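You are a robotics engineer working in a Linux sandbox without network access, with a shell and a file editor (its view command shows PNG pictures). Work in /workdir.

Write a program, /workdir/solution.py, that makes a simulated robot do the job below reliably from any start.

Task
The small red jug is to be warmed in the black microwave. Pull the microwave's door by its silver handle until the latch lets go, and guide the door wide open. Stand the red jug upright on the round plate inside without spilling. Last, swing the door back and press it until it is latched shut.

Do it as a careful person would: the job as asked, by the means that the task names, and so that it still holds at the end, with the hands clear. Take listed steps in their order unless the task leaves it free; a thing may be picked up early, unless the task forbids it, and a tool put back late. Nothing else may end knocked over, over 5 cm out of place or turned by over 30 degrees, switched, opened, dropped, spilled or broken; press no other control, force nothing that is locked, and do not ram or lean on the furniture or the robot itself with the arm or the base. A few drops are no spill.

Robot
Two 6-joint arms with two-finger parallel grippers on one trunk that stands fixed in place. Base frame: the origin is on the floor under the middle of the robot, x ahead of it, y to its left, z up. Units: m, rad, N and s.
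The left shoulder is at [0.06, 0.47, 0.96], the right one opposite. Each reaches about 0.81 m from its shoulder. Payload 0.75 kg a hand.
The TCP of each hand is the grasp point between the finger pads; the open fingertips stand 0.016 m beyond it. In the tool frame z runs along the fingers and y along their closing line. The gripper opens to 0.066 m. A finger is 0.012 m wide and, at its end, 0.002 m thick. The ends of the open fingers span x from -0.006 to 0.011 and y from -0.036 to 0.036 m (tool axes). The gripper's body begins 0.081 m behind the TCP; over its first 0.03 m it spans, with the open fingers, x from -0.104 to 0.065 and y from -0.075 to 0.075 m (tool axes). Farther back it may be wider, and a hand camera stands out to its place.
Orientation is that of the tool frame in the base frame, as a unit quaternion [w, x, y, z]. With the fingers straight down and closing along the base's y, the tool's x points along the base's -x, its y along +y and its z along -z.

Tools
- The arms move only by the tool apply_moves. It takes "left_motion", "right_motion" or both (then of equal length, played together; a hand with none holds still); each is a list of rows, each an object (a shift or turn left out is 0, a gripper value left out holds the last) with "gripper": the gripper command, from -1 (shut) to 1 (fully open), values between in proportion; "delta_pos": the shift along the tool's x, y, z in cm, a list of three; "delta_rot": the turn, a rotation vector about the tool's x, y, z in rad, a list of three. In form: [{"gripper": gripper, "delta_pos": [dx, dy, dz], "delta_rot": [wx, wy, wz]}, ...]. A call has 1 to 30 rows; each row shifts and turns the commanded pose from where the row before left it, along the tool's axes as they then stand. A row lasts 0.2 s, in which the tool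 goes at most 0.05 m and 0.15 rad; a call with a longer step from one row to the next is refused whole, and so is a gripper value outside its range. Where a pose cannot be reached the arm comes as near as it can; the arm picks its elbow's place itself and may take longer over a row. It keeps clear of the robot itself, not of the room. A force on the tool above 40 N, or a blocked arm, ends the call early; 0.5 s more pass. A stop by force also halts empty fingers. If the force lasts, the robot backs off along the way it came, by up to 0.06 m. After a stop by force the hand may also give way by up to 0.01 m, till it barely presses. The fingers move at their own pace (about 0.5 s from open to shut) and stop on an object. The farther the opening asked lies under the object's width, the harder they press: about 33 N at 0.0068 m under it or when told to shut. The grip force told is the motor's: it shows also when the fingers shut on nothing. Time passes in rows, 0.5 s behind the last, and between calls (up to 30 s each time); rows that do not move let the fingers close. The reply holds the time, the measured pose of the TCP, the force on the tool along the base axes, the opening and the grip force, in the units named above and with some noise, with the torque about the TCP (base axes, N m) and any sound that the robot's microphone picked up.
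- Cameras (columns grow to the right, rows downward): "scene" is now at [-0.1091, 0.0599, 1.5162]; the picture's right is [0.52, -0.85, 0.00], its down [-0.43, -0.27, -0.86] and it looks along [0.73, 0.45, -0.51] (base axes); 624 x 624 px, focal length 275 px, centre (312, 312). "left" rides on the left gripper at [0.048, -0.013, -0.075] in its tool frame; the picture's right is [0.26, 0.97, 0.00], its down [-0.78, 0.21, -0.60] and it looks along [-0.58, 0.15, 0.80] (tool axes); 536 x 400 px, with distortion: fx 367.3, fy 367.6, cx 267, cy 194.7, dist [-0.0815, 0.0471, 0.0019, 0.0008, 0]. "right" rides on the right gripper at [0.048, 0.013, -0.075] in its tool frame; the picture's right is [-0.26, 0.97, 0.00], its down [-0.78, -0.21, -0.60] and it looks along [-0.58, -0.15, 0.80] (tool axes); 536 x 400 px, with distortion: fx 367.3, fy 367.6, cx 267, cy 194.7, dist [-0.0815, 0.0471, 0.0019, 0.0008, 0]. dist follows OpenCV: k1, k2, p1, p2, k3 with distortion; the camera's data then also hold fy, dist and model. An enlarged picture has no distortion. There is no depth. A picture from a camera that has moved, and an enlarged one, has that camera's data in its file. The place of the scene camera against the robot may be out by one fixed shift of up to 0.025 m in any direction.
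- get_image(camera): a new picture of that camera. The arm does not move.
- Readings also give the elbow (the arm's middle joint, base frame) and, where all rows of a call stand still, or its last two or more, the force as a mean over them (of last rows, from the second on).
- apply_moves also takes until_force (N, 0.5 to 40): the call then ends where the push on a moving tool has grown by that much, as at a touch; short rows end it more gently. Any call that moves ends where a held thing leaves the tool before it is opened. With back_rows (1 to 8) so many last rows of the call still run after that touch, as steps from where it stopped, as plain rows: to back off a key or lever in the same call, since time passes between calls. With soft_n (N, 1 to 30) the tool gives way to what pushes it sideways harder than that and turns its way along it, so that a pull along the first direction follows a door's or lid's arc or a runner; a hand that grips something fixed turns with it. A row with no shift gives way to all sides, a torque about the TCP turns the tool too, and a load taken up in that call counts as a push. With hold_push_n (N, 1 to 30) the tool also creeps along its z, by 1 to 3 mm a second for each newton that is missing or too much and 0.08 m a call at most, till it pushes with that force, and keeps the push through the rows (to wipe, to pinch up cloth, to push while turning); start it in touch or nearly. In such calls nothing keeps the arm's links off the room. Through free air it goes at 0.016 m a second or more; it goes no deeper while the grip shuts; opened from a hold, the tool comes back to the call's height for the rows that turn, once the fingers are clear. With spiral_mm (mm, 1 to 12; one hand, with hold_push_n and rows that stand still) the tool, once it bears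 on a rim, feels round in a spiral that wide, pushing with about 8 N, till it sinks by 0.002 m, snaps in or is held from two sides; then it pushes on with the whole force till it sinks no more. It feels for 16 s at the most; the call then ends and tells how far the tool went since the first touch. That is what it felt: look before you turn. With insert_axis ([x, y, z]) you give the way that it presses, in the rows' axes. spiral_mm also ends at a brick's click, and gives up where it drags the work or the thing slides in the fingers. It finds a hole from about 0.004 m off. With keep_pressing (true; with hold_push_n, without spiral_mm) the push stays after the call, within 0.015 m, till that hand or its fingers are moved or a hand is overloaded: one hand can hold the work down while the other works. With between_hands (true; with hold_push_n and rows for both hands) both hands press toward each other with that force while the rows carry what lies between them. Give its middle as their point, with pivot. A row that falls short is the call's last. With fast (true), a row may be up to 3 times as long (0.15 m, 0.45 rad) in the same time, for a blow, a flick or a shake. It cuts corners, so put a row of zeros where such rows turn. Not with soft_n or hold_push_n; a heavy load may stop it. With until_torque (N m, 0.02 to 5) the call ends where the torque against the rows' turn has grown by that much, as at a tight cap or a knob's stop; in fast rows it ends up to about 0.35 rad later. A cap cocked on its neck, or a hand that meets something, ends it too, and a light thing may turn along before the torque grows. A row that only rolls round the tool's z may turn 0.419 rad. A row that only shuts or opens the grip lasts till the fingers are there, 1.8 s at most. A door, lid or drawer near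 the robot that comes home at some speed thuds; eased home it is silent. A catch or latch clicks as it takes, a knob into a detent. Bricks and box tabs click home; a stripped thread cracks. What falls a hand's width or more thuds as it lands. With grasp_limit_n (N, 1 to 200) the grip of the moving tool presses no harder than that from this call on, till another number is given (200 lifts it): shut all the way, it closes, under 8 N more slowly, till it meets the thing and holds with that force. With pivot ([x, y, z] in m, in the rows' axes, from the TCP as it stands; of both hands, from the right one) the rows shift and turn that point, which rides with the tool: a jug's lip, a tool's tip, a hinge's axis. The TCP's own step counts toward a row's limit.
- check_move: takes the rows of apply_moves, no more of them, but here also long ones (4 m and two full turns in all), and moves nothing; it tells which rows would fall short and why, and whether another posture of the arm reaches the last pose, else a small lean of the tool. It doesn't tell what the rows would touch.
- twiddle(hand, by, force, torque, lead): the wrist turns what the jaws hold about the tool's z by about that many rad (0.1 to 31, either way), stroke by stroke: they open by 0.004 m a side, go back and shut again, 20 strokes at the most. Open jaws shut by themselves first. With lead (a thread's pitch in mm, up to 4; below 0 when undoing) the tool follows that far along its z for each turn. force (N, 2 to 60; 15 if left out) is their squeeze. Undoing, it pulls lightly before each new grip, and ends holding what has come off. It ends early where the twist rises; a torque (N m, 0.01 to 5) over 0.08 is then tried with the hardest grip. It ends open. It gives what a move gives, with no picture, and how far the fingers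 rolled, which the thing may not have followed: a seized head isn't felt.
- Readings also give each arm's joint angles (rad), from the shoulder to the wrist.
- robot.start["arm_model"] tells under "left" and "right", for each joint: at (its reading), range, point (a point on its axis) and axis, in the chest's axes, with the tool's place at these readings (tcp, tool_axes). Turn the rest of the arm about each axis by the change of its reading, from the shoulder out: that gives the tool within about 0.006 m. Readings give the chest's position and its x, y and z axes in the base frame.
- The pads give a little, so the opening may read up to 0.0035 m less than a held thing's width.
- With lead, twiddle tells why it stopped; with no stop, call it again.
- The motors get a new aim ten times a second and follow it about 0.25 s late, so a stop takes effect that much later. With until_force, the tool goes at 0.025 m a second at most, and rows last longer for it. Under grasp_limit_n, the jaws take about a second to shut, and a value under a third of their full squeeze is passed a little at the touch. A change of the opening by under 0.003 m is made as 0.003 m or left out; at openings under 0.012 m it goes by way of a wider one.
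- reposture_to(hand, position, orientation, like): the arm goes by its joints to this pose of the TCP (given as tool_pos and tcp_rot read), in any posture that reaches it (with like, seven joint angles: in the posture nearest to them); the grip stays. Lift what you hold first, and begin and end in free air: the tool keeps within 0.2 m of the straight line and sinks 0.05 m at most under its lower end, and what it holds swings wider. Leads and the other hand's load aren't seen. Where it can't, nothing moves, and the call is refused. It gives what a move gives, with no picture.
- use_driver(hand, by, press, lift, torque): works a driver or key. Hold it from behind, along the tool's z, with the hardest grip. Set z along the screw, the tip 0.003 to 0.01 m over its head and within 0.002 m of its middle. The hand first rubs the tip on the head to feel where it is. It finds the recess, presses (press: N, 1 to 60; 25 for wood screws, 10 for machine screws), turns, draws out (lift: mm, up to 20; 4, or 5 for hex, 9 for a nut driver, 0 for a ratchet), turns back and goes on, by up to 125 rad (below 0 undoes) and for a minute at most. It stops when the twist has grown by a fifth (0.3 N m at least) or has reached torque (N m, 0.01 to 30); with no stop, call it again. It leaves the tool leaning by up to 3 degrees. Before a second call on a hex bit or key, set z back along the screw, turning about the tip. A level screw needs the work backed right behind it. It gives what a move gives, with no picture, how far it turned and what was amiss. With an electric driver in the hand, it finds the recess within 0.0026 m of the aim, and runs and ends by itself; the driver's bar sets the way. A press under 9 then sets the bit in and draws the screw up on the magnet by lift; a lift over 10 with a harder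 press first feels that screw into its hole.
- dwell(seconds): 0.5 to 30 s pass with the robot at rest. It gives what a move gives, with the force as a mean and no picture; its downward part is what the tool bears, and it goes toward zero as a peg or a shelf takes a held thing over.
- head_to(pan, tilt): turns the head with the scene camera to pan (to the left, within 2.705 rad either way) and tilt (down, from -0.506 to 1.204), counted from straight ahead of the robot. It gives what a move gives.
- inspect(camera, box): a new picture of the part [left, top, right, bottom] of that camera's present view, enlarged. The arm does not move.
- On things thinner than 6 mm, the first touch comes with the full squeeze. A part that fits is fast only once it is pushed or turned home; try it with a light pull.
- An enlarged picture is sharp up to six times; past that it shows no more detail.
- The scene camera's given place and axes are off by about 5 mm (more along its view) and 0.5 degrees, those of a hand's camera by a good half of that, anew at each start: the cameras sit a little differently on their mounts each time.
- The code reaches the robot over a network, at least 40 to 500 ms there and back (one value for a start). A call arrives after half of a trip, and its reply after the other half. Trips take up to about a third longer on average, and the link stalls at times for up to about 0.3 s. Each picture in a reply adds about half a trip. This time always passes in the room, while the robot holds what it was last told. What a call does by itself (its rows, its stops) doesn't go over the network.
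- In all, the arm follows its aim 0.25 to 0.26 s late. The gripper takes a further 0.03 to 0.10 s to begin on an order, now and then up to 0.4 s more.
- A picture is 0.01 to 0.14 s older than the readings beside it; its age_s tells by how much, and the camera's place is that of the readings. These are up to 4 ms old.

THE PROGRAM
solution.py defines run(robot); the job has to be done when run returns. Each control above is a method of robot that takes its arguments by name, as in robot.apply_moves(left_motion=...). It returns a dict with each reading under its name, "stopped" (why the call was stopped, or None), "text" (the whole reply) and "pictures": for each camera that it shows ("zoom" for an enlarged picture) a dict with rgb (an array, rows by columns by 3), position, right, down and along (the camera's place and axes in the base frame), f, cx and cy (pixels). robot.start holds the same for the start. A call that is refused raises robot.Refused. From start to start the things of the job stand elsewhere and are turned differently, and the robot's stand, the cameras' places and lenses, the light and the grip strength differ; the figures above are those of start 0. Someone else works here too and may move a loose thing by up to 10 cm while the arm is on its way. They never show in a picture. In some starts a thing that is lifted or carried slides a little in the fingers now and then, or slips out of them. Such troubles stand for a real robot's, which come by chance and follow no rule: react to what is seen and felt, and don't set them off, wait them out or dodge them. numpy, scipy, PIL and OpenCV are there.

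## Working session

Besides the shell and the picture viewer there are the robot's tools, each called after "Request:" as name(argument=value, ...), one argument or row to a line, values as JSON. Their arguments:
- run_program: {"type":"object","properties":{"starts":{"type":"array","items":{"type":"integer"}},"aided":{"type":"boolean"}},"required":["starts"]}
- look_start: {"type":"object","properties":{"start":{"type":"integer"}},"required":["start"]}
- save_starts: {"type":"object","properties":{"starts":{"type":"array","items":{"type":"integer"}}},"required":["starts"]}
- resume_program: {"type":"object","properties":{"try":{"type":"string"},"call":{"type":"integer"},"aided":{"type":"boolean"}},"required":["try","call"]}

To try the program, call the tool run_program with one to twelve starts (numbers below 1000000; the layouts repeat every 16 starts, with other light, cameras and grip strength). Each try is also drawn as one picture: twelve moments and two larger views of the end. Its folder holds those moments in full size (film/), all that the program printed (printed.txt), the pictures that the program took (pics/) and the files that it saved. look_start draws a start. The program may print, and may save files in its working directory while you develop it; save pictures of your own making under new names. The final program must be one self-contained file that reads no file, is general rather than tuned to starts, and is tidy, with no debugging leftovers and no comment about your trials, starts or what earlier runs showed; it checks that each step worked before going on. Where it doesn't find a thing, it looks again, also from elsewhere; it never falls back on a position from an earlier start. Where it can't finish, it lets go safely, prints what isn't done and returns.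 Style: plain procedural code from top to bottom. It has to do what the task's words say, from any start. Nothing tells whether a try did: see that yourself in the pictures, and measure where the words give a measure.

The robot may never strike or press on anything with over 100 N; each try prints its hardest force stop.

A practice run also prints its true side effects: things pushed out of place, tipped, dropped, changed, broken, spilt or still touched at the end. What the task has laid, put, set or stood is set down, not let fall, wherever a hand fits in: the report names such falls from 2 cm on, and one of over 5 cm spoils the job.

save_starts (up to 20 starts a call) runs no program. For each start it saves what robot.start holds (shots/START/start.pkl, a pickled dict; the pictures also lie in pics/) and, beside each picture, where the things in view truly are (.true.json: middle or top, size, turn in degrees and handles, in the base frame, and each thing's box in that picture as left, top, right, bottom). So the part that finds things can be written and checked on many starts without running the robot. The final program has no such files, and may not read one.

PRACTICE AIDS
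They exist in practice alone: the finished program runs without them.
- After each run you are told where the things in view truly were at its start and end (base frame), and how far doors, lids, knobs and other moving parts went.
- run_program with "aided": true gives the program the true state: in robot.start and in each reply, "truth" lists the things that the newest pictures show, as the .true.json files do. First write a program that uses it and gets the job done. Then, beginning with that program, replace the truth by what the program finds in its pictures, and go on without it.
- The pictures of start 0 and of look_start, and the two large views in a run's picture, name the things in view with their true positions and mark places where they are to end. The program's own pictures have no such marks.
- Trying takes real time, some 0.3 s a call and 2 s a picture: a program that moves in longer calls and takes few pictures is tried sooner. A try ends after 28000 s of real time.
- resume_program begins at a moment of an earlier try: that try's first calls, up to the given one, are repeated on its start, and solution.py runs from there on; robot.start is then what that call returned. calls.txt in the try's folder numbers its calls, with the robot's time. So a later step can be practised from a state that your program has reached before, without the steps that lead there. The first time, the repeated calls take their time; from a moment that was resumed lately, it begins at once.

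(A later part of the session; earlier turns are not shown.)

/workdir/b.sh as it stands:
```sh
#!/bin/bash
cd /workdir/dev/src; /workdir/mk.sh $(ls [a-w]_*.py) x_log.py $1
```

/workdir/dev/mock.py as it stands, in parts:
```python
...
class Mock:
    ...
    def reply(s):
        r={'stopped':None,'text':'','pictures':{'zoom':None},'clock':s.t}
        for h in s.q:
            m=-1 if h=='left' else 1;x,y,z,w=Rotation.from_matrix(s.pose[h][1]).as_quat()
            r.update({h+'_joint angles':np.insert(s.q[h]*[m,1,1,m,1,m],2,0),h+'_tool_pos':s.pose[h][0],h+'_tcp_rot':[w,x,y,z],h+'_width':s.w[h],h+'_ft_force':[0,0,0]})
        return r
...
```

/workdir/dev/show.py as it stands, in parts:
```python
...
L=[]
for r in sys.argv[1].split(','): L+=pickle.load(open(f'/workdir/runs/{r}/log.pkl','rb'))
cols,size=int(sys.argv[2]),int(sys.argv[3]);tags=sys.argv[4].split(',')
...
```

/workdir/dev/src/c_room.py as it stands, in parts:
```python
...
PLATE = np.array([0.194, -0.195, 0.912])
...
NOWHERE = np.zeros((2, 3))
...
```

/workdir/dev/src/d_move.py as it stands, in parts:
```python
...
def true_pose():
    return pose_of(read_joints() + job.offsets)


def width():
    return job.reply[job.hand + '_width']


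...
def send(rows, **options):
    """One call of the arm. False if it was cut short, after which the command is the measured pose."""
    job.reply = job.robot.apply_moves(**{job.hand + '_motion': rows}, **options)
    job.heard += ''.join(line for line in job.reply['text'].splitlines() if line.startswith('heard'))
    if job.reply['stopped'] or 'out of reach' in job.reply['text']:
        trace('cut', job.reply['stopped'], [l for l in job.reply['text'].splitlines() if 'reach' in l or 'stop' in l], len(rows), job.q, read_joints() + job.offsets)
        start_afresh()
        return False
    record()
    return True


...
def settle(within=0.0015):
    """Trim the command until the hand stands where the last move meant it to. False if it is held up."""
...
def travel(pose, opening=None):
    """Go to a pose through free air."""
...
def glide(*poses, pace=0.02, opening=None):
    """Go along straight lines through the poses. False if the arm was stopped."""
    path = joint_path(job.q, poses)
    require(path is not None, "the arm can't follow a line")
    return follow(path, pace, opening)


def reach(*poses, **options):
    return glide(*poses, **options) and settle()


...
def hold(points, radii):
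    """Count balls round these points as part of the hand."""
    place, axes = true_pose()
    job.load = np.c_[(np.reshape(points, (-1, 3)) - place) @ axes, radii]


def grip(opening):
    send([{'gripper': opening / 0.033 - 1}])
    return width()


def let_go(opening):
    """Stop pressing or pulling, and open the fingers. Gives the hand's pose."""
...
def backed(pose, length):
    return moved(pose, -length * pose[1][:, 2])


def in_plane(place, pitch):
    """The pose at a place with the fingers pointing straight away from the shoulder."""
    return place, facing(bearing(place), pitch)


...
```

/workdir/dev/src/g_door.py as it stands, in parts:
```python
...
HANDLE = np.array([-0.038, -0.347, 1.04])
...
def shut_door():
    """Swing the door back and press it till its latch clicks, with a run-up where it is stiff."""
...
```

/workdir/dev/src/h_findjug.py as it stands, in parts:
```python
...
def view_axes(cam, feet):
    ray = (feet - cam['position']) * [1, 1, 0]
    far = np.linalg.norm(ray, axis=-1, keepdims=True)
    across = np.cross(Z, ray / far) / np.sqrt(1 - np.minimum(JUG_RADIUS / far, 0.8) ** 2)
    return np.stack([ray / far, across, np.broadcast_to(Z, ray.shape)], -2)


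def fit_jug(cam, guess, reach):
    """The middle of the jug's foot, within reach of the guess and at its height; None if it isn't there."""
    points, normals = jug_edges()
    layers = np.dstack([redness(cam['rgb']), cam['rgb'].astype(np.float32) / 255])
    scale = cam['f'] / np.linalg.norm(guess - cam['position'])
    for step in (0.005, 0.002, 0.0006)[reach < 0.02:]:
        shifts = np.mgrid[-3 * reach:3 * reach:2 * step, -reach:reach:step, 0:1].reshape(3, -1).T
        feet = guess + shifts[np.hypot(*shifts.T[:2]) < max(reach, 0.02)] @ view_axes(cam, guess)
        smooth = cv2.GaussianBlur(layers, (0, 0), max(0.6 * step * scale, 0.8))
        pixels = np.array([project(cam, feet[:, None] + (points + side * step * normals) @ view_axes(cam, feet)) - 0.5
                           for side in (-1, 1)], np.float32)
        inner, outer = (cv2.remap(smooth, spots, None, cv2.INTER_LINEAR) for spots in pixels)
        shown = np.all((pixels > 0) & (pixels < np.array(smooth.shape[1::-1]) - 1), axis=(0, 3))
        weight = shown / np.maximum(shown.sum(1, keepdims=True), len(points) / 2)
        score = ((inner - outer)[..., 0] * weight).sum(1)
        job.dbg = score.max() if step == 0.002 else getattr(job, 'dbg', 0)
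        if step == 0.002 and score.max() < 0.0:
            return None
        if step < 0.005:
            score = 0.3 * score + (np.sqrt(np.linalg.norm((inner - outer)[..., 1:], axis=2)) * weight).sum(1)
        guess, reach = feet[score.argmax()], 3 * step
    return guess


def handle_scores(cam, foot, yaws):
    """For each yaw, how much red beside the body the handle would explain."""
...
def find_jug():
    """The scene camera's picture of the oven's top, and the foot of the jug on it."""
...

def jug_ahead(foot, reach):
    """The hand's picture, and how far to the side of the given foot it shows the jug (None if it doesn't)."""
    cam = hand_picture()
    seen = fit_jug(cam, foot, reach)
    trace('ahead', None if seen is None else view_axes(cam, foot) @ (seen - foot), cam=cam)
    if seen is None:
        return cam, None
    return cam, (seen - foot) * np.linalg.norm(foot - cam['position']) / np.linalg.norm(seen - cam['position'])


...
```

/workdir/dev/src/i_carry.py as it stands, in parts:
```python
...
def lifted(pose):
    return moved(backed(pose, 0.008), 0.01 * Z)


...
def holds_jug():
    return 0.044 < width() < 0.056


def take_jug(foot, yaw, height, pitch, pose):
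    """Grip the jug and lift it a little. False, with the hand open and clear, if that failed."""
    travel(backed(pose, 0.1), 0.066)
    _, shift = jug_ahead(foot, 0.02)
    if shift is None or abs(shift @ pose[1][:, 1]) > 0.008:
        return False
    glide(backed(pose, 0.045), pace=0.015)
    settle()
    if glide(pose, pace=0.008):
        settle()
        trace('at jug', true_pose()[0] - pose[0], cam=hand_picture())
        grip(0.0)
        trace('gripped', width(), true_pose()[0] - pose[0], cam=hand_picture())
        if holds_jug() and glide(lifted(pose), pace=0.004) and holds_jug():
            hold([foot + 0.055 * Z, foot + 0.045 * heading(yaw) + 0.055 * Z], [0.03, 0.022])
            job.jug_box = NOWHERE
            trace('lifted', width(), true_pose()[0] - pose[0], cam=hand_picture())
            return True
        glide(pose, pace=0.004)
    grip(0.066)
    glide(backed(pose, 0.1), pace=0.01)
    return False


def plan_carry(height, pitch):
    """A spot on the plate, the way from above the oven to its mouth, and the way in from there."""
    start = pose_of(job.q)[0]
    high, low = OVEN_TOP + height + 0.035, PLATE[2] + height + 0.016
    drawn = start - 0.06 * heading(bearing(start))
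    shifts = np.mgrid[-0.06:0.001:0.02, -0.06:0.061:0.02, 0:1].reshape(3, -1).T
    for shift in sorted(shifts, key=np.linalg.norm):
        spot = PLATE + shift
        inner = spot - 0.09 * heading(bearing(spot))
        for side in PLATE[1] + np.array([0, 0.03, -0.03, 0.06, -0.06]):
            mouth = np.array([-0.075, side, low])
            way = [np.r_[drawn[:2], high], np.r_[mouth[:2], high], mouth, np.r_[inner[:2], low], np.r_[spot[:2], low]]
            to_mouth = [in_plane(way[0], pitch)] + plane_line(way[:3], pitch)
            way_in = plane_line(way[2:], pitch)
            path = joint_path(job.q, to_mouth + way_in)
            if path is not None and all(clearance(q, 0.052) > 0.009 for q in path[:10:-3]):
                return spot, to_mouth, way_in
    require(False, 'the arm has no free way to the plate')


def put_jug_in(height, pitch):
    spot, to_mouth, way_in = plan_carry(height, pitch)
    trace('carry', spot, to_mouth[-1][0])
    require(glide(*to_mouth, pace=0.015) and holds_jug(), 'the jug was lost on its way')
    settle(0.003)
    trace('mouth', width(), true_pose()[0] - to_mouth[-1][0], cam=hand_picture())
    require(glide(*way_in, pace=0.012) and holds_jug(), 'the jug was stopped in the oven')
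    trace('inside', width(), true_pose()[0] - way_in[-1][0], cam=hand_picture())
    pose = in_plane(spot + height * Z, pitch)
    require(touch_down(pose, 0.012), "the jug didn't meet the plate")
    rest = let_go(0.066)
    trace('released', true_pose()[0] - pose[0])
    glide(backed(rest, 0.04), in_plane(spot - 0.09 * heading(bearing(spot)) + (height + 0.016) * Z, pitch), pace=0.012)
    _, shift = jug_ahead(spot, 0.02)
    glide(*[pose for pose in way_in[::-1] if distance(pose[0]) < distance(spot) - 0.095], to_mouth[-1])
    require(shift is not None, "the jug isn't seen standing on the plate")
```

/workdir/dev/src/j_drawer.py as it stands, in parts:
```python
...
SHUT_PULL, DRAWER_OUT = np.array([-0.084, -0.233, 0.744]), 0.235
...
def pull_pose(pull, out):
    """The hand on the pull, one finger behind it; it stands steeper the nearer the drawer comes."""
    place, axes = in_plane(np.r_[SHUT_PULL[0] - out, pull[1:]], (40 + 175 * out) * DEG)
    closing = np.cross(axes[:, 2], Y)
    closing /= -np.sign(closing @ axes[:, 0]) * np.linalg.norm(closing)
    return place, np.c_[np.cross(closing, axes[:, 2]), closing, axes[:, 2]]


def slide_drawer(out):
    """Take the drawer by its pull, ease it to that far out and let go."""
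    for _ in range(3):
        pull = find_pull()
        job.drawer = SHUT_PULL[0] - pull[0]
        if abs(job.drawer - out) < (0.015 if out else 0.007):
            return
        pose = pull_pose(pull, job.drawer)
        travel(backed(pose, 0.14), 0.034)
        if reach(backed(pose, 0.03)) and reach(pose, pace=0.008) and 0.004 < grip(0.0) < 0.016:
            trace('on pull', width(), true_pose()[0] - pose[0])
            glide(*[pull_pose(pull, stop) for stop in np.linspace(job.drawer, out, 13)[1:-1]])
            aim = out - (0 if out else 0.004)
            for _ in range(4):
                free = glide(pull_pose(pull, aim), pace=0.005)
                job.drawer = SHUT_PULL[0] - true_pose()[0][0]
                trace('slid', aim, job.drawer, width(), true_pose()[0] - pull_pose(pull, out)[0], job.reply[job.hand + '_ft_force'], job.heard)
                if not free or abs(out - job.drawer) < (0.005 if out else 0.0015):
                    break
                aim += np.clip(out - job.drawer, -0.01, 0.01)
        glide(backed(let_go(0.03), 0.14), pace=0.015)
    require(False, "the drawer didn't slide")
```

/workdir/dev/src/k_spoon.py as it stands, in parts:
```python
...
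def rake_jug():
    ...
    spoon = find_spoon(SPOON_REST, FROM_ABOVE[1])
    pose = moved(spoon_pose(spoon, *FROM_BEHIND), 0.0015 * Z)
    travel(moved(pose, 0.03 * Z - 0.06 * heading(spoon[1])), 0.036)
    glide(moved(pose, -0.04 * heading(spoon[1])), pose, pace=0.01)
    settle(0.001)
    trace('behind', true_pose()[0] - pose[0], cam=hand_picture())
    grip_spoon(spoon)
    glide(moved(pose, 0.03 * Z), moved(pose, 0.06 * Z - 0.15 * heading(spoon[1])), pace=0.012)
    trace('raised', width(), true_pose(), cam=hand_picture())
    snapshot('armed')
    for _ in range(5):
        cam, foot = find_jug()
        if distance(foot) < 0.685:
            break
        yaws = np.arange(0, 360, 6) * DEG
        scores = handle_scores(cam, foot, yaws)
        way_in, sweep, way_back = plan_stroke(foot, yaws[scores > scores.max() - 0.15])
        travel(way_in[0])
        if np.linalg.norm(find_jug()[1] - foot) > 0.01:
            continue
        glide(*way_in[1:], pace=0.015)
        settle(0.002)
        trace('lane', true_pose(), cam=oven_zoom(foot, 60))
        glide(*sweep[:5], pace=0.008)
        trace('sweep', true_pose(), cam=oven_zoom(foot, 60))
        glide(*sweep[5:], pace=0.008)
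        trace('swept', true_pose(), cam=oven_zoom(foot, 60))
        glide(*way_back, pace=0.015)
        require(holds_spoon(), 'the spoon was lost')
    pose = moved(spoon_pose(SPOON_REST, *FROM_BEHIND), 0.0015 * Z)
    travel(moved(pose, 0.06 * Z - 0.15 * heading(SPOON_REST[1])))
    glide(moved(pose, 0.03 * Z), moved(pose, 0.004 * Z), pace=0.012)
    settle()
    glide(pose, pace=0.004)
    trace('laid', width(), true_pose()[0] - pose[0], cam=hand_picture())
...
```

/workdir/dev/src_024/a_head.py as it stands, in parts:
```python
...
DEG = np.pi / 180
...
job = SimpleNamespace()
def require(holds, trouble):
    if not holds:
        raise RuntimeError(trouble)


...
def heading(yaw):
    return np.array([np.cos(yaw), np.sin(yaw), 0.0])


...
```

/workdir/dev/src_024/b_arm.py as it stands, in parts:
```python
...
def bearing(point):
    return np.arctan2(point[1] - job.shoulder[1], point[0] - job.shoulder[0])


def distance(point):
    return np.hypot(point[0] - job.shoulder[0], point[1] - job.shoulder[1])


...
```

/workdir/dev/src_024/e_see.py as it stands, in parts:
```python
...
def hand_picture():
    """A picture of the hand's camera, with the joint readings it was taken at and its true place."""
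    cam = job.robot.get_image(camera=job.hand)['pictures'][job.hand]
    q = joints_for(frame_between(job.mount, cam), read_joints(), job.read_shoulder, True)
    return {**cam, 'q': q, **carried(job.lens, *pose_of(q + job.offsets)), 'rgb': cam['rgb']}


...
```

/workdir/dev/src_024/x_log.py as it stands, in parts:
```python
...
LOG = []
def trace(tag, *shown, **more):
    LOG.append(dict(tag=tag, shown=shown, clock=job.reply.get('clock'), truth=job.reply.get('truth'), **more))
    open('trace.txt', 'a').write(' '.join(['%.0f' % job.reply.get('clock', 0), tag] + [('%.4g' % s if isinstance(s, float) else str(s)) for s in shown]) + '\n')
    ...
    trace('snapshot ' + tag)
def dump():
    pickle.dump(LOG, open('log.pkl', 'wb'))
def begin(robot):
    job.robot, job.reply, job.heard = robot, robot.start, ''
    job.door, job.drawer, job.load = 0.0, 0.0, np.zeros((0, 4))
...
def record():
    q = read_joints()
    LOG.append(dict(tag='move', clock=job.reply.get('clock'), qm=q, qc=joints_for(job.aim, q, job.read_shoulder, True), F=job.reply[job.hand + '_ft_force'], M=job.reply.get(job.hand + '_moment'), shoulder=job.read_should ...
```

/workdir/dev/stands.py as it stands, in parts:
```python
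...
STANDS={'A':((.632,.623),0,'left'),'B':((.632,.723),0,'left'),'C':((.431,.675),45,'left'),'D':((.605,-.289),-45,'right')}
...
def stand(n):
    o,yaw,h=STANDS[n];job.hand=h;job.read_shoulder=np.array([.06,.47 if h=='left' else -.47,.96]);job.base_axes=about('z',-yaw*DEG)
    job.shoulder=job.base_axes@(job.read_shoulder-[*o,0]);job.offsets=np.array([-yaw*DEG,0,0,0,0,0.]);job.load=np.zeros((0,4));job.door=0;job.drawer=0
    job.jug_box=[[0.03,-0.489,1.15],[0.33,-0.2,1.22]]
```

```bash
cd /workdir/dev/src; python3 - <<'E'
p='h_findjug.py';s=open(p).read()
s=s.replace("""        job.dbg = score.max() if step == 0.002 else getattr(job, 'dbg', 0)
        if step == 0.002 and score.max() < 0.0:
""","""        if step == 0.002 and score.max() < 0.25:
""")
old=s[s.index('def jug_ahead('):]
new='''def jug_ahead(foot, leeway):
    """The hand's picture, and the foot set right to the side by it; None if the jug isn't within the leeway."""
    cam = hand_picture()
    seen, (along, across, _) = fit_jug(cam, foot, leeway), view_axes(cam, foot)
    far = (foot - cam['position']) @ along
    trace('ahead', None if seen is None else view_axes(cam, foot) @ (seen - foot), cam=cam, foot=foot)
    if seen is None or abs((seen - foot) @ across) > leeway or abs((seen - foot) @ along) > leeway + 0.06 * far:
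        return cam, None
    return cam, foot + (seen - foot) @ across * across


def look_at_jug():
    """The jug's foot and the yaw of its handle, as both cameras see them."""
    for _ in range(4):
        scene, foot = find_jug()
        back = max(0.15, distance(foot) - 0.6)
        travel(in_plane(foot - back * heading(bearing(foot)) + 0.09 * Z, 28 * DEG), 0.066)
        cam, seen = jug_ahead(foot, 0.012)
        if seen is not None:
            yaws = np.arange(0, 360, 3) * DEG
            return seen, yaws[(handle_scores(scene, foot, yaws) + handle_scores(cam, seen, yaws)).argmax()]
    require(False, "the jug wasn't seen by both cameras")
'''
s=s.replace(old,new)
open(p,'w').write(s)

p='i_carry.py';s=open(p).read()
old=s[s.index('def take_jug('):s.index('def plan_carry')]
new='''def take_jug(foot, yaw, height, pitch, pose):
    """Grip the jug and lift it a little. False, with the hand open and clear, if that failed."""
    travel(backed(pose, 0.1), 0.066)
    if jug_ahead(foot, 0.008)[1] is None:
        return False
    reach(backed(pose, 0.045), pace=0.015)
    if jug_ahead(foot, 0.008)[1] is not None and glide(pose, pace=0.008):
        settle()
        trace('at jug', true_pose()[0] - pose[0], cam=hand_picture())
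        grip(0.0)
        if holds_jug() and glide(lifted(pose), pace=0.004) and holds_jug():
            hold([foot + 0.055 * Z, foot + 0.045 * heading(yaw) + 0.055 * Z], [0.03, 0.022])
            job.jug_box = NOWHERE
            trace('lifted', width(), true_pose()[0] - pose[0], cam=hand_picture())
            return True
        trace('missed', width(), true_pose()[0] - pose[0], cam=hand_picture())
        glide(pose, pace=0.004)
    grip(0.066)
    glide(backed(pose, 0.1), pace=0.01)
    return False


'''
s=s.replace(old,new)
s=s.replace("""    _, shift = jug_ahead(spot, 0.02)
""","""    _, seen = jug_ahead(np.r_[rest[0][:2], PLATE[2]], 0.018)
""").replace("require(shift is not None, \"the jug isn't seen","require(seen is not None, \"the jug isn't seen")
open(p,'w').write(s)

p='k_spoon.py';s=open(p).read()
s=s.replace("""        if np.linalg.norm(find_jug()[1] - foot) > 0.01:
""","""        if jug_ahead(foot, 0.012)[1] is None:
""")
s=s.replace("""        trace('sweep', true_pose(), cam""","""        trace('sweep', true_pose()[0], cam""").replace("trace('lane', true_pose(),","trace('lane', true_pose()[0] - way_in[-1][0],").replace("trace('swept', true_pose(),","trace('swept', true_pose()[0] - sweep[-1][0],").replace("trace('raised', width(), true_pose(),","trace('raised', width(),")
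open(p,'w').write(s)

p='j_drawer.py';s=open(p).read()
old=s[s.index("            aim = out - (0 if"):s.index("        glide(backed(let_go(0.03)")]
new='''            for beyond in np.arange(0.004, 0.021, 0.004):
                before = true_pose()[0][0]
                free = glide(pull_pose(pull, out + (beyond if out else -beyond)), pace=0.005)
                job.drawer = SHUT_PULL[0] - true_pose()[0][0]
                trace('slid', beyond, job.drawer, width(), job.reply[job.hand + '_ft_force'], job.heard)
                if not free or (job.drawer > out - 0.004 if out else true_pose()[0][0] - before < 0.0012):
                    break
'''
s=s.replace(old,new)
open(p,'w').write(s)

p='d_move.py';s=open(p).read()
s=s.replace("""    job.heard += ''.join(""","""    if len(job.reply['text'].splitlines()) != 17: trace('text', [l[:200] for l in job.reply['text'].splitlines() if not l.startswith(('left_', 'right_', 'clock', 'chest', 'head pan', 'truth'))][:6])
    job.heard += ''.join(""") if 0 else s
open(p,'w').write(s)

p='x_log.py';s=open(p).read()
s=s.replace("def dump():\n","def dump():\n    for l in LOG:\n        if 'cam' in l: l['cam'] = {**l['cam'], 'rgb': cv2.imencode('.jpg', l['cam']['rgb'], [1, 97])[1]}\n")
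s=s.replace("clock=job.reply.get('clock'), qm=q,","clock=job.reply.get('clock'), w=width(), text=job.reply['text'][:300], goal=job.q - job.offsets, qm=q,")
open(p,'w').write(s)
E
cat >> r4.py <<'E'
E
sed -i 's/^        shut_door()$/        shut_door()\n        travel(in_plane(job.shoulder + 0.25 * heading(bearing(HANDLE)) + 0.3 * Z, 30 * DEG), 0.066)/' r4.py
cat > ../logs.py <<'E'
import pickle,cv2
def load(r):
    L=pickle.load(open(f'/workdir/runs/{r}/log.pkl','rb'))
    for l in L:
        if 'cam' in l and l['cam']['rgb'].ndim<3: l['cam']['rgb']=cv2.imdecode(l['cam']['rgb'],1)
    return L
E
sed -i "s/^L=\[\]/from logs import load\nL=[]/; s/L+=pickle.load(open(f'\/workdir\/runs\/{r}\/log.pkl','rb'))/L+=load(r)/" ../show.py
cd /workdir; ./b.sh r4.py; python3 - <<'E'
import sys;sys.path.insert(0,'dev')
from stands import *
import pickle
for n in range(16):
    st='C' if n==8 else 'D' if n==15 else 'B' if n in(1,3,7,10,11,14) else 'A';stand(st);o,yaw,_=STANDS[st]
    import json
    t=[t for t in json.load(open(f'shots/{n}/pics/000_scene.true.json')) if 'jug' in t['name']] if 0 else None
import glob;print(glob.glob('shots/0/pics/*'));print(open(glob.glob('shots/0/pics/*scene*true*')[0]).read()[:1500])
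E
```

```text
['shots/0/pics/000_scene.png', 'shots/0/pics/000_left.json', 'shots/0/pics/000_left.png', 'shots/0/pics/000_scene.json', 'shots/0/pics/000_scene.true.json', 'shots/0/pics/000_right.true.json', 'shots/0/pics/000_right.png', 'shots/0/pics/000_left.true.json', 'shots/0/pics/000_right.json']
{"time_s": 0.0, "things": [{"name": "microwave door", "centre": [0.646, 0.436, 1.011], "handles": [[0.594, 0.276, 1.011]], "moves": "turns", "axis": [0.0, 0.0, -1.0], "pivot": [0.632, 0.623, 1.005], "now": 0.0, "shut_open": [0.0, 100.0], "box": [291, 267, 394, 358]}, {"name": "starter culture jug", "centre": [0.81, 0.18, 1.183], "size": [0.098, 0.051, 0.065], "yaw": 38.0, "tilt": 0, "foot_top_z": [1.15, 1.215], "handles": [[0.844, 0.206, 1.187]], "box": [424, 252, 445, 277]}, {"name": "microwave time dial", "centre": [0.621, 0.192, 1.017], "handles": [[0.618, 0.192, 1.017]], "moves": "turns", "axis": [1.0, 0.0, 0.0], "pivot": [0.632, 0.192, 1.017], "now": -0.0, "shut_open": [0.0, 330.0], "box": [396, 324, 411, 339]}, {"name": "microwave stop button", "centre": [0.63, 0.214, 0.909], "handles": [[0.628, 0.214, 0.909]], "moves": "slides", "axis": [1.0, 0.0, 0.0], "now": -0.0, "shut_open": [0.0, 0.002], "box": [387, 351, 397, 358]}]}
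```

```bash
cd /workdir; python3 -m pyflakes solution.py 2>&1 | head
```

```text
python3.13: No module named pyflakes
```

Request:
run_program(
  starts=[37,44,36,45,41,34],
  aided=true,
)

```text
start 37: the program crashed; ended at 356 s after 203 calls; force stops 3, the hardest at 40 N; side effects: best spoon was pushed out of place; sideboard drawer1 was changed; picture: runs/025_start37/film.png
truly, at the start (base frame, m): microwave door middle [0.646, 0.436, 1.011], turned to 0.0 degrees (shut 0.0, open 100.0); starter culture jug middle [0.833, 0.187, 1.183], turned 143.0 degrees; microwave time dial middle [0.621, 0.192, 1.017], turned to -0.0 degrees (shut 0.0, open 330.0); microwave stop button middle [0.63, 0.214, 0.909], slid to -0.0 (shut 0.0, open 0.002); microwave start button middle [0.63, 0.17, 0.909], slid to -0.0 (shut 0.0, open 0.002)
truly, at the end (base frame, m): microwave door middle [0.445, 0.614, 1.011], turned to 91.7 degrees (shut 0.0, open 100.0); starter culture jug middle [0.826, 0.423, 0.945], turned -166.0 degrees; microwave plate top [0.826, 0.428, 0.912], turned -90.0 degrees; spoon middle [0.599, 0.108, 0.863], turned -22.0 degrees; microwave stop button middle [0.63, 0.214, 0.909], slid to -0.0 (shut 0.0, open 0.002); microwave time dial middle [0.621, 0.192, 1.017], turned to -0.0 degrees (shut 0.0, open 330.0); spoon middle [0.499, 0.229, 0.698], turned 1.0 degrees; spoon middle [0.498, 0.276, 0.698], turned -1.0 degrees; rice cooker heat dial middle [0.711, -0.12, 0.912], turned to 210.0 degrees (shut 210.0, open 0.0); spoon middle [0.498, 0.373, 0.698], turned 1.0 degrees; first sideboard drawer middle [0.518, 0.39, 0.721], slid to 0.2314 (shut 0.0, open 0.32); second sideboard drawer middle [0.749, -0.13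, 0.721], slid to 0.0 (shut 0.0, open 0.32); rice cooker middle [0.841, -0.12, 0.955], turned -90.0 degrees; fork middle [0.498, 0.441, 0.696], turned -1.0 degrees; rice cooker lid middle [0.841, -0.12, 1.075], turned -90.0 degrees; microwave turntable middle [0.826, 0.428, 0.908], turned to -0.0 degrees (shut 0.0, open 90.0)
truly, parts that move: microwave door turns from 0 (shut) to 100 (open) degrees: 0 at the start, 0 to 91.7 on the way, 91.7 at the end; microwave time dial turns from 0 (shut) to 330 (open) degrees: -0 at the start, -0 to -0 on the way, -0 at the end; microwave stop button slides from 0 (shut) to 2 (open) mm: -0 at the start, -0 to -0 on the way, -0 at the end; microwave start button slides from 0 (shut) to 2 (open) mm: -0 at the start, -0 to -0 on the way, -0 at the end; microwave turntable turns from 0 (shut) to 90 (open) degrees: 0 at the start, 0 to 0 on the way, -0 at the end; rice cooker heat dial turns from 210 (shut) to 0 (open) degrees: 210 at the start, 210 to 210 on the way, 210 at the end; second sideboard drawer slides from 0 (shut) to 320 (open) mm: 0 at the start, 0 to 0 on the way, 0 at the end; first sideboard drawer slides from 0 (shut) to 320 (open) mm: 0 at the start, 0 to 231.4 on the way, 231.4 at the end
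Traceback (most recent call last):
  File "solution.py", line 1255, in run
    return_spoon()
    ~~~~~~~~~~~~^^
  File "solution.py", line 1126, in return_spoon
    pick_spoon(spoon)
    ~~~~~~~~~~^^^^^^^
  File "solution.py", line 1085, in pick_spoon
    grip_spoon(spoon)
    ~~~~~~~~~~^^^^^^^
  File "solution.py", line 1075, in grip_spoon
    require(holds_spoon(), "the spoon wasn't caught")
    ~~~~~~~^^^^^^^^^^^^^^^^^^^^^^^^^^^^^^^^^^^^^^^^^^
  File "solution.py", line 20, in require
    raise RuntimeError(trouble)
RuntimeError: the spoon wasn't caught

start 44: the program crashed; ended at 123 s after 66 calls; force stops 0; side effects: best spoon was pushed out of place; sideboard drawer1 was changed; best spoon is still touched; picture: runs/025_start44/film.png
truly, at the start (base frame, m): microwave door middle [0.646, 0.436, 1.011], turned to 0.0 degrees (shut 0.0, open 100.0); starter culture jug middle [0.861, 0.221, 1.183], turned -124.0 degrees; microwave time dial middle [0.621, 0.192, 1.017], turned to -0.0 degrees (shut 0.0, open 330.0)
truly, at the end (base frame, m): microwave door middle [0.445, 0.615, 1.011], turned to 91.8 degrees (shut 0.0, open 100.0); starter culture jug middle [0.861, 0.221, 1.183], turned -124.0 degrees; microwave plate top [0.826, 0.428, 0.912], turned -90.0 degrees; spoon middle [0.549, 0.125, 0.903], turned -23.0 degrees; microwave start button middle [0.63, 0.17, 0.909], slid to -0.0 (shut 0.0, open 0.002); spoon middle [0.501, 0.229, 0.698], turned 1.0 degrees; spoon middle [0.5, 0.276, 0.698], turned -1.0 degrees; spoon middle [0.5, 0.326, 0.698], turned 0.0 degrees; first sideboard drawer middle [0.519, 0.39, 0.721], slid to 0.2295 (shut 0.0, open 0.32); rice cooker heat dial middle [0.711, -0.12, 0.912],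 turned to 210.0 degrees (shut 210.0, open 0.0); fork middle [0.5, 0.441, 0.696], turned -1.0 degrees; second sideboard drawer middle [0.749, -0.13, 0.721], slid to 0.0 (shut 0.0, open 0.32); rice cooker middle [0.841, -0.12, 0.955], turned -90.0 degrees; fork middle [0.501, 0.49, 0.696], turned 0.0 degrees; microwave turntable middle [0.826, 0.428, 0.908], turned to 0.0 degrees (shut 0.0, open 90.0); rice cooker lid middle [0.841, -0.12, 1.075], turned -90.0 degrees
truly, parts that move: microwave door turns from 0 (shut) to 100 (open) degrees: 0 at the start, 0 to 91.8 on the way, 91.8 at the end; microwave time dial turns from 0 (shut) to 330 (open) degrees: -0 at the start, -0 to -0 on the way, -0 at the end; microwave start button slides from 0 (shut) to 2 (open) mm: -0 at the start, -0 to -0 on the way, -0 at the end; microwave stop button slides from 0 (shut) to 2 (open) mm: -0 at the start, -0 to -0 on the way, -0 at the end; rice cooker heat dial turns from 210 (shut) to 0 (open) degrees: 210 at the start, 210 to 210 on the way, 210 at the end; microwave turntable turns from 0 (shut) to 90 (open) degrees: 0 at the start, 0 to 0 on the way, 0 at the end; second sideboard drawer slides from 0 (shut) to 320 (open) mm: 0 at the start, 0 to 0 on the way, 0 at the end; first sideboard drawer slides from 0 (shut) to 320 (open) mm: 0 at the start, 0 to 229.6 on the way, 229.5 at the end
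Traceback (most recent call last):
  File "solution.py", line 1248, in run
    fetch_spoon()
    ~~~~~~~~~~~^^
  File "solution.py", line 1118, in fetch_spoon
    lay_spoon(SPOON_REST)
    ~~~~~~~~~^^^^^^^^^^^^
  File "solution.py", line 1091, in lay_spoon
    glide(moved(pose, 0.015 * Z), pace=0.012)
    ~~~~~^^^^^^^^^^^^^^^^^^^^^^^^^^^^^^^^^^^^
  File "solution.py", line 340, in glide
    require(path is not None, "the arm can't follow a line")
    ~~~~~~~^^^^^^^^^^^^^^^^^^^^^^^^^^^^^^^^^^^^^^^^^^^^^^^^^
  File "solution.py", line 20, in require
    raise RuntimeError(trouble)
RuntimeError: the arm can't follow a line

start 36: the program ran to its end; ended at 158 s after 90 calls; force stops 0; side effects: none; picture: runs/025_start36/film.png
truly, at the start (base frame, m): microwave door middle [0.646, 0.436, 1.011], turned to 0.0 degrees (shut 0.0, open 100.0); starter culture jug middle [0.699, 0.189, 1.183], turned 69.0 degrees; microwave time dial middle [0.621, 0.192, 1.017], turned to -0.0 degrees (shut 0.0, open 330.0); microwave stop button middle [0.63, 0.214, 0.909], slid to -0.0 (shut 0.0, open 0.002); microwave start button middle [0.63, 0.17, 0.909], slid to -0.0 (shut 0.0, open 0.002)
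truly, at the end (base frame, m): microwave door middle [0.646, 0.436, 1.011], turned to -0.0 degrees (shut 0.0, open 100.0); starter culture jug middle [0.83, 0.438, 0.945], turned 81.0 degrees; microwave plate top [0.826, 0.428, 0.912], turned -90.0 degrees
truly, parts that move: microwave door turns from 0 (shut) to 100 (open) degrees: 0 at the start, 0 to 92.3 on the way, -0 at the end; microwave time dial turns from 0 (shut) to 330 (open) degrees: -0 at the start, -0 to -0 on the way, -0 at the end; microwave stop button slides from 0 (shut) to 2 (open) mm: -0 at the start, -0 to -0 on the way, -0 at the end; microwave start button slides from 0 (shut) to 2 (open) mm: -0 at the start, -0 to -0 on the way, -0 at the end; microwave turntable turns from 0 (shut) to 90 (open) degrees: 0 at the start, 0 to 0 on the way, -0 at the end; first sideboard drawer slides from 0 (shut) to 320 (open) mm: 0 at the start, 0 to 0 on the way, 0 at the end; rice cooker heat dial turns from 210 (shut) to 0 (open) degrees: 210 at the start, 210 to 210 on the way, 210 at the end; second sideboard drawer slides from 0 (shut) to 320 (open) mm: 0 at the start, 0 to 0 on the way, 0 at the end

start 45: the program ran to its end; ended at 178 s after 112 calls; force stops 0; side effects: none; picture: runs/025_start45/film.png
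truly, at the start (base frame, m): microwave door middle [0.646, 0.436, 1.011], turned to 0.0 degrees (shut 0.0, open 100.0); starter culture jug middle [0.707, 0.237, 1.183], turned 122.0 degrees; microwave time dial middle [0.621, 0.192, 1.017], turned to -0.0 degrees (shut 0.0, open 330.0)
truly, at the end (base frame, m): microwave door middle [0.646, 0.436, 1.011], turned to -0.0 degrees (shut 0.0, open 100.0); starter culture jug middle [0.822, 0.428, 0.945], turned 164.0 degrees; microwave plate top [0.826, 0.428, 0.912], turned -90.0 degrees; microwave time dial middle [0.621, 0.192, 1.017], turned to -0.0 degrees (shut 0.0, open 330.0)
truly, parts that move: microwave door turns from 0 (shut) to 100 (open) degrees: 0 at the start, 0 to 91.7 on the way, -0 at the end; microwave time dial turns from 0 (shut) to 330 (open) degrees: -0 at the start, -0 to -0 on the way, -0 at the end; microwave stop button slides from 0 (shut) to 2 (open) mm: -0 at the start, -0 to -0 on the way, -0 at the end; microwave start button slides from 0 (shut) to 2 (open) mm: -0 at the start, -0 to -0 on the way, -0 at the end; microwave turntable turns from 0 (shut) to 90 (open) degrees: 0 at the start, 0 to 0 on the way, 0 at the end; rice cooker heat dial turns from 210 (shut) to 0 (open) degrees: 210 at the start, 210 to 210 on the way, 210 at the end; second sideboard drawer slides from 0 (shut) to 320 (open) mm: 0 at the start, 0 to 0 on the way, 0 at the end; first sideboard drawer slides from 0 (shut) to 320 (open) mm: 0 at the start, 0 to 0 on the way, 0 at the end

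start 41: the program crashed; ended at 115 s after 63 calls; force stops 0; side effects: sideboard drawer1 was changed; picture: runs/025_start41/film.png
truly, at the start (base frame, m): microwave door middle [0.646, 0.436, 1.011], turned to 0.0 degrees (shut 0.0, open 100.0); starter culture jug middle [0.84, 0.246, 1.183], turned -146.0 degrees; microwave plate top [0.826, 0.428, 0.912], turned -90.0 degrees; microwave time dial middle [0.621, 0.192, 1.017], turned to -0.0 degrees (shut 0.0, open 330.0)
truly, at the end (base frame, m): microwave door middle [0.445, 0.615, 1.011], turned to 91.9 degrees (shut 0.0, open 100.0); starter culture jug middle [0.84, 0.246, 1.183], turned -146.0 degrees; microwave plate top [0.826, 0.428, 0.912], turned -90.0 degrees; first sideboard drawer middle [0.514, 0.39, 0.721], slid to 0.2351 (shut 0.0, open 0.32); spoon middle [0.488, 0.374, 0.698], turned 2.0 degrees; spoon middle [0.494, 0.326, 0.698], turned 0.0 degrees; fork middle [0.494, 0.441, 0.696], turned -1.0 degrees; spoon middle [0.494, 0.276, 0.698], turned -1.0 degrees; fork middle [0.495, 0.49, 0.696], turned 0.0 degrees; spoon middle [0.496, 0.229, 0.698], turned 1.0 degrees; fork middle [0.495, 0.537, 0.696], turned 0.0 degrees; fork middle [0.495, 0.584, 0.696], turned -1.0 degrees; microwave stop button middle [0.63, 0.214, 0.909], slid to -0.0 (shut 0.0, open 0.002); microwave start button middle [0.63, 0.17, 0.909], slid to -0.0 (shut 0.0, open 0.002); microwave time dial middle [0.621, 0.192, 1.017], turned to -0.0 degrees (shut 0.0, open 330.0); microwave turntable middle [0.826, 0.428, 0.908], turned to 0.0 degrees (shut 0.0, open 90.0)
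truly, parts that move: microwave door turns from 0 (shut) to 100 (open) degrees: 0 at the start, 0 to 91.9 on the way, 91.9 at the end; microwave time dial turns from 0 (shut) to 330 (open) degrees: -0 at the start, -0 to -0 on the way, -0 at the end; microwave stop button slides from 0 (shut) to 2 (open) mm: -0 at the start, -0 to -0 on the way, -0 at the end; microwave start button slides from 0 (shut) to 2 (open) mm: -0 at the start, -0 to -0 on the way, -0 at the end; rice cooker heat dial turns from 210 (shut) to 0 (open) degrees: 210 at the start, 210 to 210 on the way, 210 at the end; microwave turntable turns from 0 (shut) to 90 (open) degrees: 0 at the start, 0 to 0 on the way, 0 at the end; second sideboard drawer slides from 0 (shut) to 320 (open) mm: 0 at the start, 0 to 0 on the way, 0 at the end; first sideboard drawer slides from 0 (shut) to 320 (open) mm: 0 at the start, 0 to 235.1 on the way, 235.1 at the end
Traceback (most recent call last):
  File "solution.py", line 1248, in run
    fetch_spoon()
    ~~~~~~~~~~~^^
  File "solution.py", line 1116, in fetch_spoon
    require(glide(*way_out(job.spoon_home), over_rest(SPOON_REST), pace=0.015) and holds_spoon(), 'the spoon was lost')
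    ~~~~~~~^^^^^^^^^^^^^^^^^^^^^^^^^^^^^^^^^^^^^^^^^^^^^^^^^^^^^^^^^^^^^^^^^^^^^^^^^^^^^^^^^^^^^^^^^^^^^^^^^^^^^^^^^^^^
  File "solution.py", line 20, in require
    raise RuntimeError(trouble)
RuntimeError: the spoon was lost

start 34: the program crashed; ended at 131 s after 76 calls; force stops 0; side effects: sideboard drawer1 was changed; picture: runs/025_start34/film.png
truly, at the start (base frame, m): microwave door middle [0.646, 0.436, 1.011], turned to 0.0 degrees (shut 0.0, open 100.0); starter culture jug middle [0.798, 0.177, 1.183], turned 144.0 degrees; microwave plate top [0.826, 0.428, 0.912], turned -90.0 degrees; microwave time dial middle [0.621, 0.192, 1.017], turned to -0.0 degrees (shut 0.0, open 330.0); microwave stop button middle [0.63, 0.214, 0.909], slid to -0.0 (shut 0.0, open 0.002); microwave start button middle [0.63, 0.17, 0.909], slid to -0.0 (shut 0.0, open 0.002)
truly, at the end (base frame, m): microwave door middle [0.445, 0.615, 1.011], turned to 91.8 degrees (shut 0.0, open 100.0); starter culture jug middle [0.798, 0.177, 1.183], turned 144.0 degrees; microwave plate top [0.826, 0.428, 0.912], turned -90.0 degrees; first sideboard drawer middle [0.516, 0.39, 0.721], slid to 0.2332 (shut 0.0, open 0.32); spoon middle [0.491, 0.373, 0.698], turned 1.0 degrees; spoon middle [0.496, 0.326, 0.698], turned 0.0 degrees; fork middle [0.496, 0.441, 0.696], turned -1.0 degrees; spoon middle [0.496, 0.276, 0.698], turned -1.0 degrees; fork middle [0.497, 0.49, 0.696], turned 0.0 degrees; spoon middle [0.498, 0.229, 0.698], turned 1.0 degrees; fork middle [0.497, 0.537, 0.696], turned 0.0 degrees; fork middle [0.497, 0.584, 0.696], turned -1.0 degrees; microwave stop button middle [0.63, 0.214, 0.909], slid to -0.0 (shut 0.0, open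 0.002); microwave start button middle [0.63, 0.17, 0.909], slid to -0.0 (shut 0.0, open 0.002); microwave time dial middle [0.621, 0.192, 1.017], turned to -0.0 degrees (shut 0.0, open 330.0); microwave turntable middle [0.826, 0.428, 0.908], turned to 0.0 degrees (shut 0.0, open 90.0)
truly, parts that move: microwave door turns from 0 (shut) to 100 (open) degrees: 0 at the start, 0 to 91.8 on the way, 91.8 at the end; microwave time dial turns from 0 (shut) to 330 (open) degrees: -0 at the start, -0 to -0 on the way, -0 at the end; microwave stop button slides from 0 (shut) to 2 (open) mm: -0 at the start, -0 to -0 on the way, -0 at the end; microwave start button slides from 0 (shut) to 2 (open) mm: -0 at the start, -0 to -0 on the way, -0 at the end; microwave turntable turns from 0 (shut) to 90 (open) degrees: 0 at the start, 0 to 0 on the way, 0 at the end; rice cooker heat dial turns from 210 (shut) to 0 (open) degrees: 210 at the start, 210 to 210 on the way, 210 at the end; second sideboard drawer slides from 0 (shut) to 320 (open) mm: 0 at the start, 0 to 0 on the way, 0 at the end; first sideboard drawer slides from 0 (shut) to 320 (open) mm: 0 at the start, 0 to 233.2 on the way, 233.2 at the end
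Traceback (most recent call last):
  File "solution.py", line 1248, in run
    fetch_spoon()
    ~~~~~~~~~~~^^
  File "solution.py", line 1116, in fetch_spoon
    require(glide(*way_out(job.spoon_home), over_rest(SPOON_REST), pace=0.015) and holds_spoon(), 'the spoon was lost')
    ~~~~~~~^^^^^^^^^^^^^^^^^^^^^^^^^^^^^^^^^^^^^^^^^^^^^^^^^^^^^^^^^^^^^^^^^^^^^^^^^^^^^^^^^^^^^^^^^^^^^^^^^^^^^^^^^^^^
  File "solution.py", line 20, in require
    raise RuntimeError(trouble)
RuntimeError: the spoon was lost
```

```bash
cd /workdir; for s in 41 34; do echo == $s; grep -v -e view -e '^[0-9]* settle' runs/025_start$s/trace.txt | cut -c1-260 | tail -22; done; echo == 44; tail -14 runs/025_start44/trace.txt | cut -c1-300; echo == 37; cut -c1-300 runs/025_start37/trace.txt | sed -n '/snapshot armed/,$p'
```

```text
== 41
39 swing [92. 45. 20. 40.]
49 handle 0 0.0116 [ 0.0001  0.0004 -0.    ]
54 pulled 9.921 0.0119  [14.2, -9.2, 0.5]
63 swung 91.92 0.0119  [-5.4, -8.9, 4.9] [-0.001   0.0001  0.002 ]
67 snapshot open
67 jug [ 0.2272 -0.3667  1.15  ] True
74 ahead [-0.0068 -0.0034  0.    ]
74 plan [ 0.2264 -0.37    1.15  ] 213 0.8287 None
74 pull 0.497676 [-0.5113  1.155 ]
84 on pull 0.0072 [ 0.0024 -0.0011  0.0008]
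89 slid 0.004 0.2225 0.0078 [27.5, -1.6, -27.7] 
90 slid 0.008 0.2268 0.0075 [25.2, -1.9, -26.0] 
91 slid 0.012 0.2287 0.0075 [28.6, -1.1, -25.2] 
92 slid 0.016 0.2339 0.0075 [27.0, -1.0, -24.1] 
98 pull 0.3890994 [-0.0947  2.9771]
102 spoon 0.64338714 [-0.233  -0.2498  0.695 ] 1.5
102 snapshot drawer
110 down 3 [-1.2508  0.8446  2.1155] [-8.8, 2.5, 7.1]
110 down 0 [0.8591 0.2134 1.2081] [-10.5, 4.7, 8.7]
111 down -3 [2.3583 0.1757 1.2866] [-11.0, 4.1, 15.4]
112 spoon gripped 0.009
115 cut stopped in row 7 (left hand): the held thing left the tool; the commanded pose is now the measured one ['stopped in row 7 (left hand): the held thing left the tool; the commanded pose is now the measured one'] 30 [-0.6493  0.6658  1.0627  0.0583  1.211
== 34
  0.1  0.4 -0.8 -0.5 -1.8  1.   0.8 -0.3  0.5 -1.7 -0.6  0.6 -0.   0.6  0.5  0.3]
39 swing [92. 45. 20. 40.]
53 handle 0 0.0115 [ 0.0005  0.0007 -0.0027]
58 pulled 10.1 0.0115  [15.6, -8.8, -0.8]
68 swung 91.52 0.0118  [-5.4, -12.0, -0.5] [-0.0014  0.0002 -0.0015]
72 snapshot open
72 jug [ 0.1765 -0.4565  1.15  ] True
80 ahead [0.0012 0.0006 0.    ]
80 plan [ 0.1767 -0.4559  1.15  ] 147 0.806 None
80 pull 0.50121516 [-0.6663  0.9666]
99 on pull 0.007 [ 0.002  -0.0006  0.001 ]
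104 slid 0.004 0.2235 0.0076 [24.6, -2.1, -28.8] 
105 slid 0.008 0.2278 0.0076 [25.7, 0.2, -28.7] 
106 slid 0.012 0.2321 0.0076 [24.4, -0.2, -25.8] 
112 pull 0.38565952 [-0.5782  0.8033]
118 spoon 0.5660247 [-0.2295 -0.2505  0.695 ] 1.5
118 snapshot drawer
125 down 3 [ 0.1496 -0.5886  4.3049] [-5.1, 1.9, 6.6]
126 down 0 [ 0.1004 -0.4881  1.3042] [-5.9, 1.4, 7.4]
127 down -3 [ 0.7198 -0.482   1.2877] [-5.3, 1.3, 10.9]
128 spoon gripped 0.009
131 cut stopped in row 7 (left hand): the held thing left the tool; the commanded pose is now the measured one ['stopped in row 7 (left hand): the held thing left the tool; the commanded pose is now the measured one'] 30 [-0.6497  0.6487  1.0831  0.0584  1.208
== 44
84 settle 2 1.325 [[-0.06, -0.52, 0.11, -0.28, -0.42, -0.05], [-0.01, -1.11, 0.18, -0.17, 0.42, 0.37]]
85 on pull 0.007 [-0.0017  0.0009  0.0004]
90 slid 0.004 0.2278 0.0074 [16.7, 1.2, -15.1] 
91 slid 0.008 0.2315 0.0074 [17.1, 3.3, -15.8] 
97 pull 0.4088614 [-0.9931 -1.6934]
101 settle 0 2.386 [[-0.06, -0.52, 0.11, -0.28, -0.42, -0.05], [-0.01, -1.11, 0.18, -0.17, 0.42, 0.37]]
101 spoon 0.6014211 [-0.231 -0.25   0.695] 1.5
101 snapshot drawer
104 settle 1 1.241 [[-0.1, -0.52, 0.36, -0.04, -0.42, -0.05], [-0.07, -0.59, 0.18, -0.17, -0.27, 0.2]]
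106 settle 0 1.284 [[-0.1, -0.52, 0.36, -0.04, -0.42, -0.05], [-0.07, -0.59, 0.18, -0.17, -0.27, 0.2]]
108 down 3 [ 0.9019 -0.9079  2.716 ] [-9.8, 3.4, 7.4]
109 down 0 [ 1.3977 -1.0997  2.0109] [-11.2, 4.2, 11.2]
110 spoon gripped 0.0089
123 carried 0.0089
== 37
161 snapshot armed
161 jug [ 0.2168 -0.4461  1.15  ] True
161 stroke 0.843 0.8069 0.66 1 25.02 -0.01788
166 settle 0 2.309 [[0.05, -0.88, 0.01, -0.2, 0.12, -0.11], [0.06, -1.03, 0.29, 0.24, -0.13, 0.45]]
166 ahead [-0.0092  0.0014  0.    ]
170 settle 0 1.849 [[0.05, -0.88, 0.01, -0.2, 0.12, -0.11], [0.06, -1.03, 0.29, 0.24, -0.13, 0.45]]
170 lane [-0.0015 -0.0006 -0.0009]
181 sweep [ 0.0515 -0.2551  1.1868]
189 swept [-0.0006  0.0005  0.0018]
196 jug [ 0.2429 -0.2594  1.15  ] True
196 stroke 0.8237 0.8069 0.71 -1 15.4 0.04531
197 settle 0 2.953 [[0.05, -0.88, 0.01, -0.2, 0.12, -0.11], [0.06, -1.03, 0.29, 0.24, -0.13, 0.45]]
197 ahead [-0.0064 -0.0008  0.    ]
205 settle 3 1.786 [[-0.15, -1.14, 0.24, -0.15, -0.57, -0.31], [0.04, -0.99, 0.29, 0.3, -0.26, -0.09]]
205 lane [-0.0001 -0.0016 -0.0009]
214 sweep [ 0.0646 -0.2994  1.1841]
219 swept [-0.0002  0.0032 -0.0012]
226 jug [ 0.1377 -0.4565  1.15  ] True
226 stroke 0.7733 0.7793 0.66 1 16.62 -0.008006
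230 settle 0 3.771 [[-0.15, -1.14, 0.24, -0.15, -0.57, -0.31], [0.04, -0.99, 0.29, 0.3, -0.26, -0.09]]
230 ahead [-0.0052  0.0014  0.    ]
235 settle 1 1.766 [[-0.15, -0.46, 0.24, -0.02, 0.11, -0.83], [-0.05, -0.99, -0.4, 0.74, -0.26, -0.26]]
235 lane [-0.0001  0.001  -0.0014]
240 sweep [ 0.0131 -0.3482  1.1834]
246 swept [-0.0004  0.0003 -0.0012]
252 jug [ 0.0734 -0.2241  1.15  ] False
257 settle 2 2.303 [[-0.83, -0.15, -0.45, 1.14, 0.4, -1.06], [-0.74, -0.31, -1.09, 0.96, -0.26, -1.4]]
257 jug [ 0.0734 -0.2241  1.15  ] True
261 cut None ["left hand out of reach, approached as far as the arm can: row 14 (row 14: the arm can't take that pose from this posture; short by 0.01 m and 0.035 rad)"] 18 [-0.9339  0.176   2.468  -0.7066 -0.8849  0.3282] [-0.5831 -0.0673  2.2648 -0.6773  0.0164  0.4201]
264 settle 2 2.329 [[-0.15, -0.55, 0.12, 1.14, 0.4, 0.13], [-0.12, -0.99, -1.09, -0.24, 0.43, -1.4]]
273 settle 4 2.18 [[0.02, -0.58, 0.31, -0.24, 0.12, 0.12], [0.01, -0.87, 0.29, -0.42, -0.37, -0.71]]
274 laid 0.0112 [-0.0005  0.0018  0.0013]
278 snapshot raked
278 jug [ 0.0734 -0.2241  1.15  ] True
284 settle 1 3.333 [[0.13, 0.11, 0.31, 0.37, 0.71, 0.12], [0.01, -0.87, -0.4, -0.42, -0.37, -0.02]]
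284 ahead [-0.0056 -0.0014  0.    ]
284 plan [ 0.0733 -0.2255  1.15  ] 15 0.6513 (0.04, 21.0, array([ 0.9279, -0.1026, -0.3584]))
285 settle 0 2.527 [[0.13, 0.11, 0.31, 0.37, 0.71, 0.12], [0.01, -0.87, -0.4, -0.42, -0.37, -0.02]]
285 ahead [-0.0016 -0.      0.    ]
291 settle 3 1.401 [[0.09, 0.38, 0.31, -0.28, 0.67, -0.13], [0.17, -0.18, -0.66, -0.12, 0.72, 0.21]]
291 ahead [-0.0028 -0.      0.    ]
298 settle 4 5.082 [[0.03, 0.31, -0.91, -0.37, 0.28, -0.14], [0.26, -0.05, -0.32, -0.12, 0.63, 0.4]]
298 at jug [ 0.0003 -0.0011 -0.005 ]
303 lifted 0.0471 [-0.0061 -0.0001  0.0078]
303 carry [ 0.194 -0.195  0.912] [-0.075 -0.195  0.968]
315 settle 2 1.81 [[-0.12, -0.38, 0.2, -1.06, 0.28, 0.74], [0.1, -0.73, -0.32, 0.06, -0.11, 0.4]]
315 mouth 0.0471 [ 0.     -0.0007 -0.0002]
325 inside 0.0471 [ 0.0018 -0.0018  0.0028]
327 down 9 [ 3.2619 -1.3223 18.6431] [29.5, -1.4, 8.9]
329 cut stopped in row 2 (left hand): the force on the tool passed its limit at 40 N (the readings are from after the stop); the commanded pose is now the measured one ['stops so far: 1, the hardest at 40 N', 'stopped in row 2 (left hand): the force on the tool passed its limit at 40 N (the readings
330 released [ 0.003  -0.0024  0.0202]
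331 cut stopped in row 5 (left hand): the force on the tool passed its limit at 40 N (the readings are from after the stop); the commanded pose is now the measured one ['stops so far: 2, the hardest at 40 N', 'stopped in row 5 (left hand): the force on the tool passed its limit at 40 N (the readings
331 ahead [ 0.0048 -0.0015  0.    ]
333 cut stopped in row 5 (left hand): the force on the tool passed its limit at 40 N (the readings are from after the stop); the commanded pose is now the measured one ['stops so far: 3, the hardest at 40 N', 'stopped in row 5 (left hand): the force on the tool passed its limit at 40 N (the readings
333 snapshot placed
343 settle 4 2.432 [[0.25, 0.86, -0.35, -1.43, 0.68, 0.59], [0.34, -0.04, -0.15, -1.19, 0.57, 0.4]]
343 spoon 0.79308826 [-0.1184 -0.4797  0.86  ] -22
351 settle 4 8.507 [[0.15, 0.16, 0.87, -1.34, 0.17, 0.17], [0.07, 0.23, -0.15, -0.92, 0.46, 0.21]]
353 down 3 [-0.4991 -1.1535  8.753 ] [22.6, -15.4, 1.4]
354 down 0 [ 0.4938 -1.1751  8.8889] [4.2, -3.1, 0.6]
356 spoon gripped 0
```

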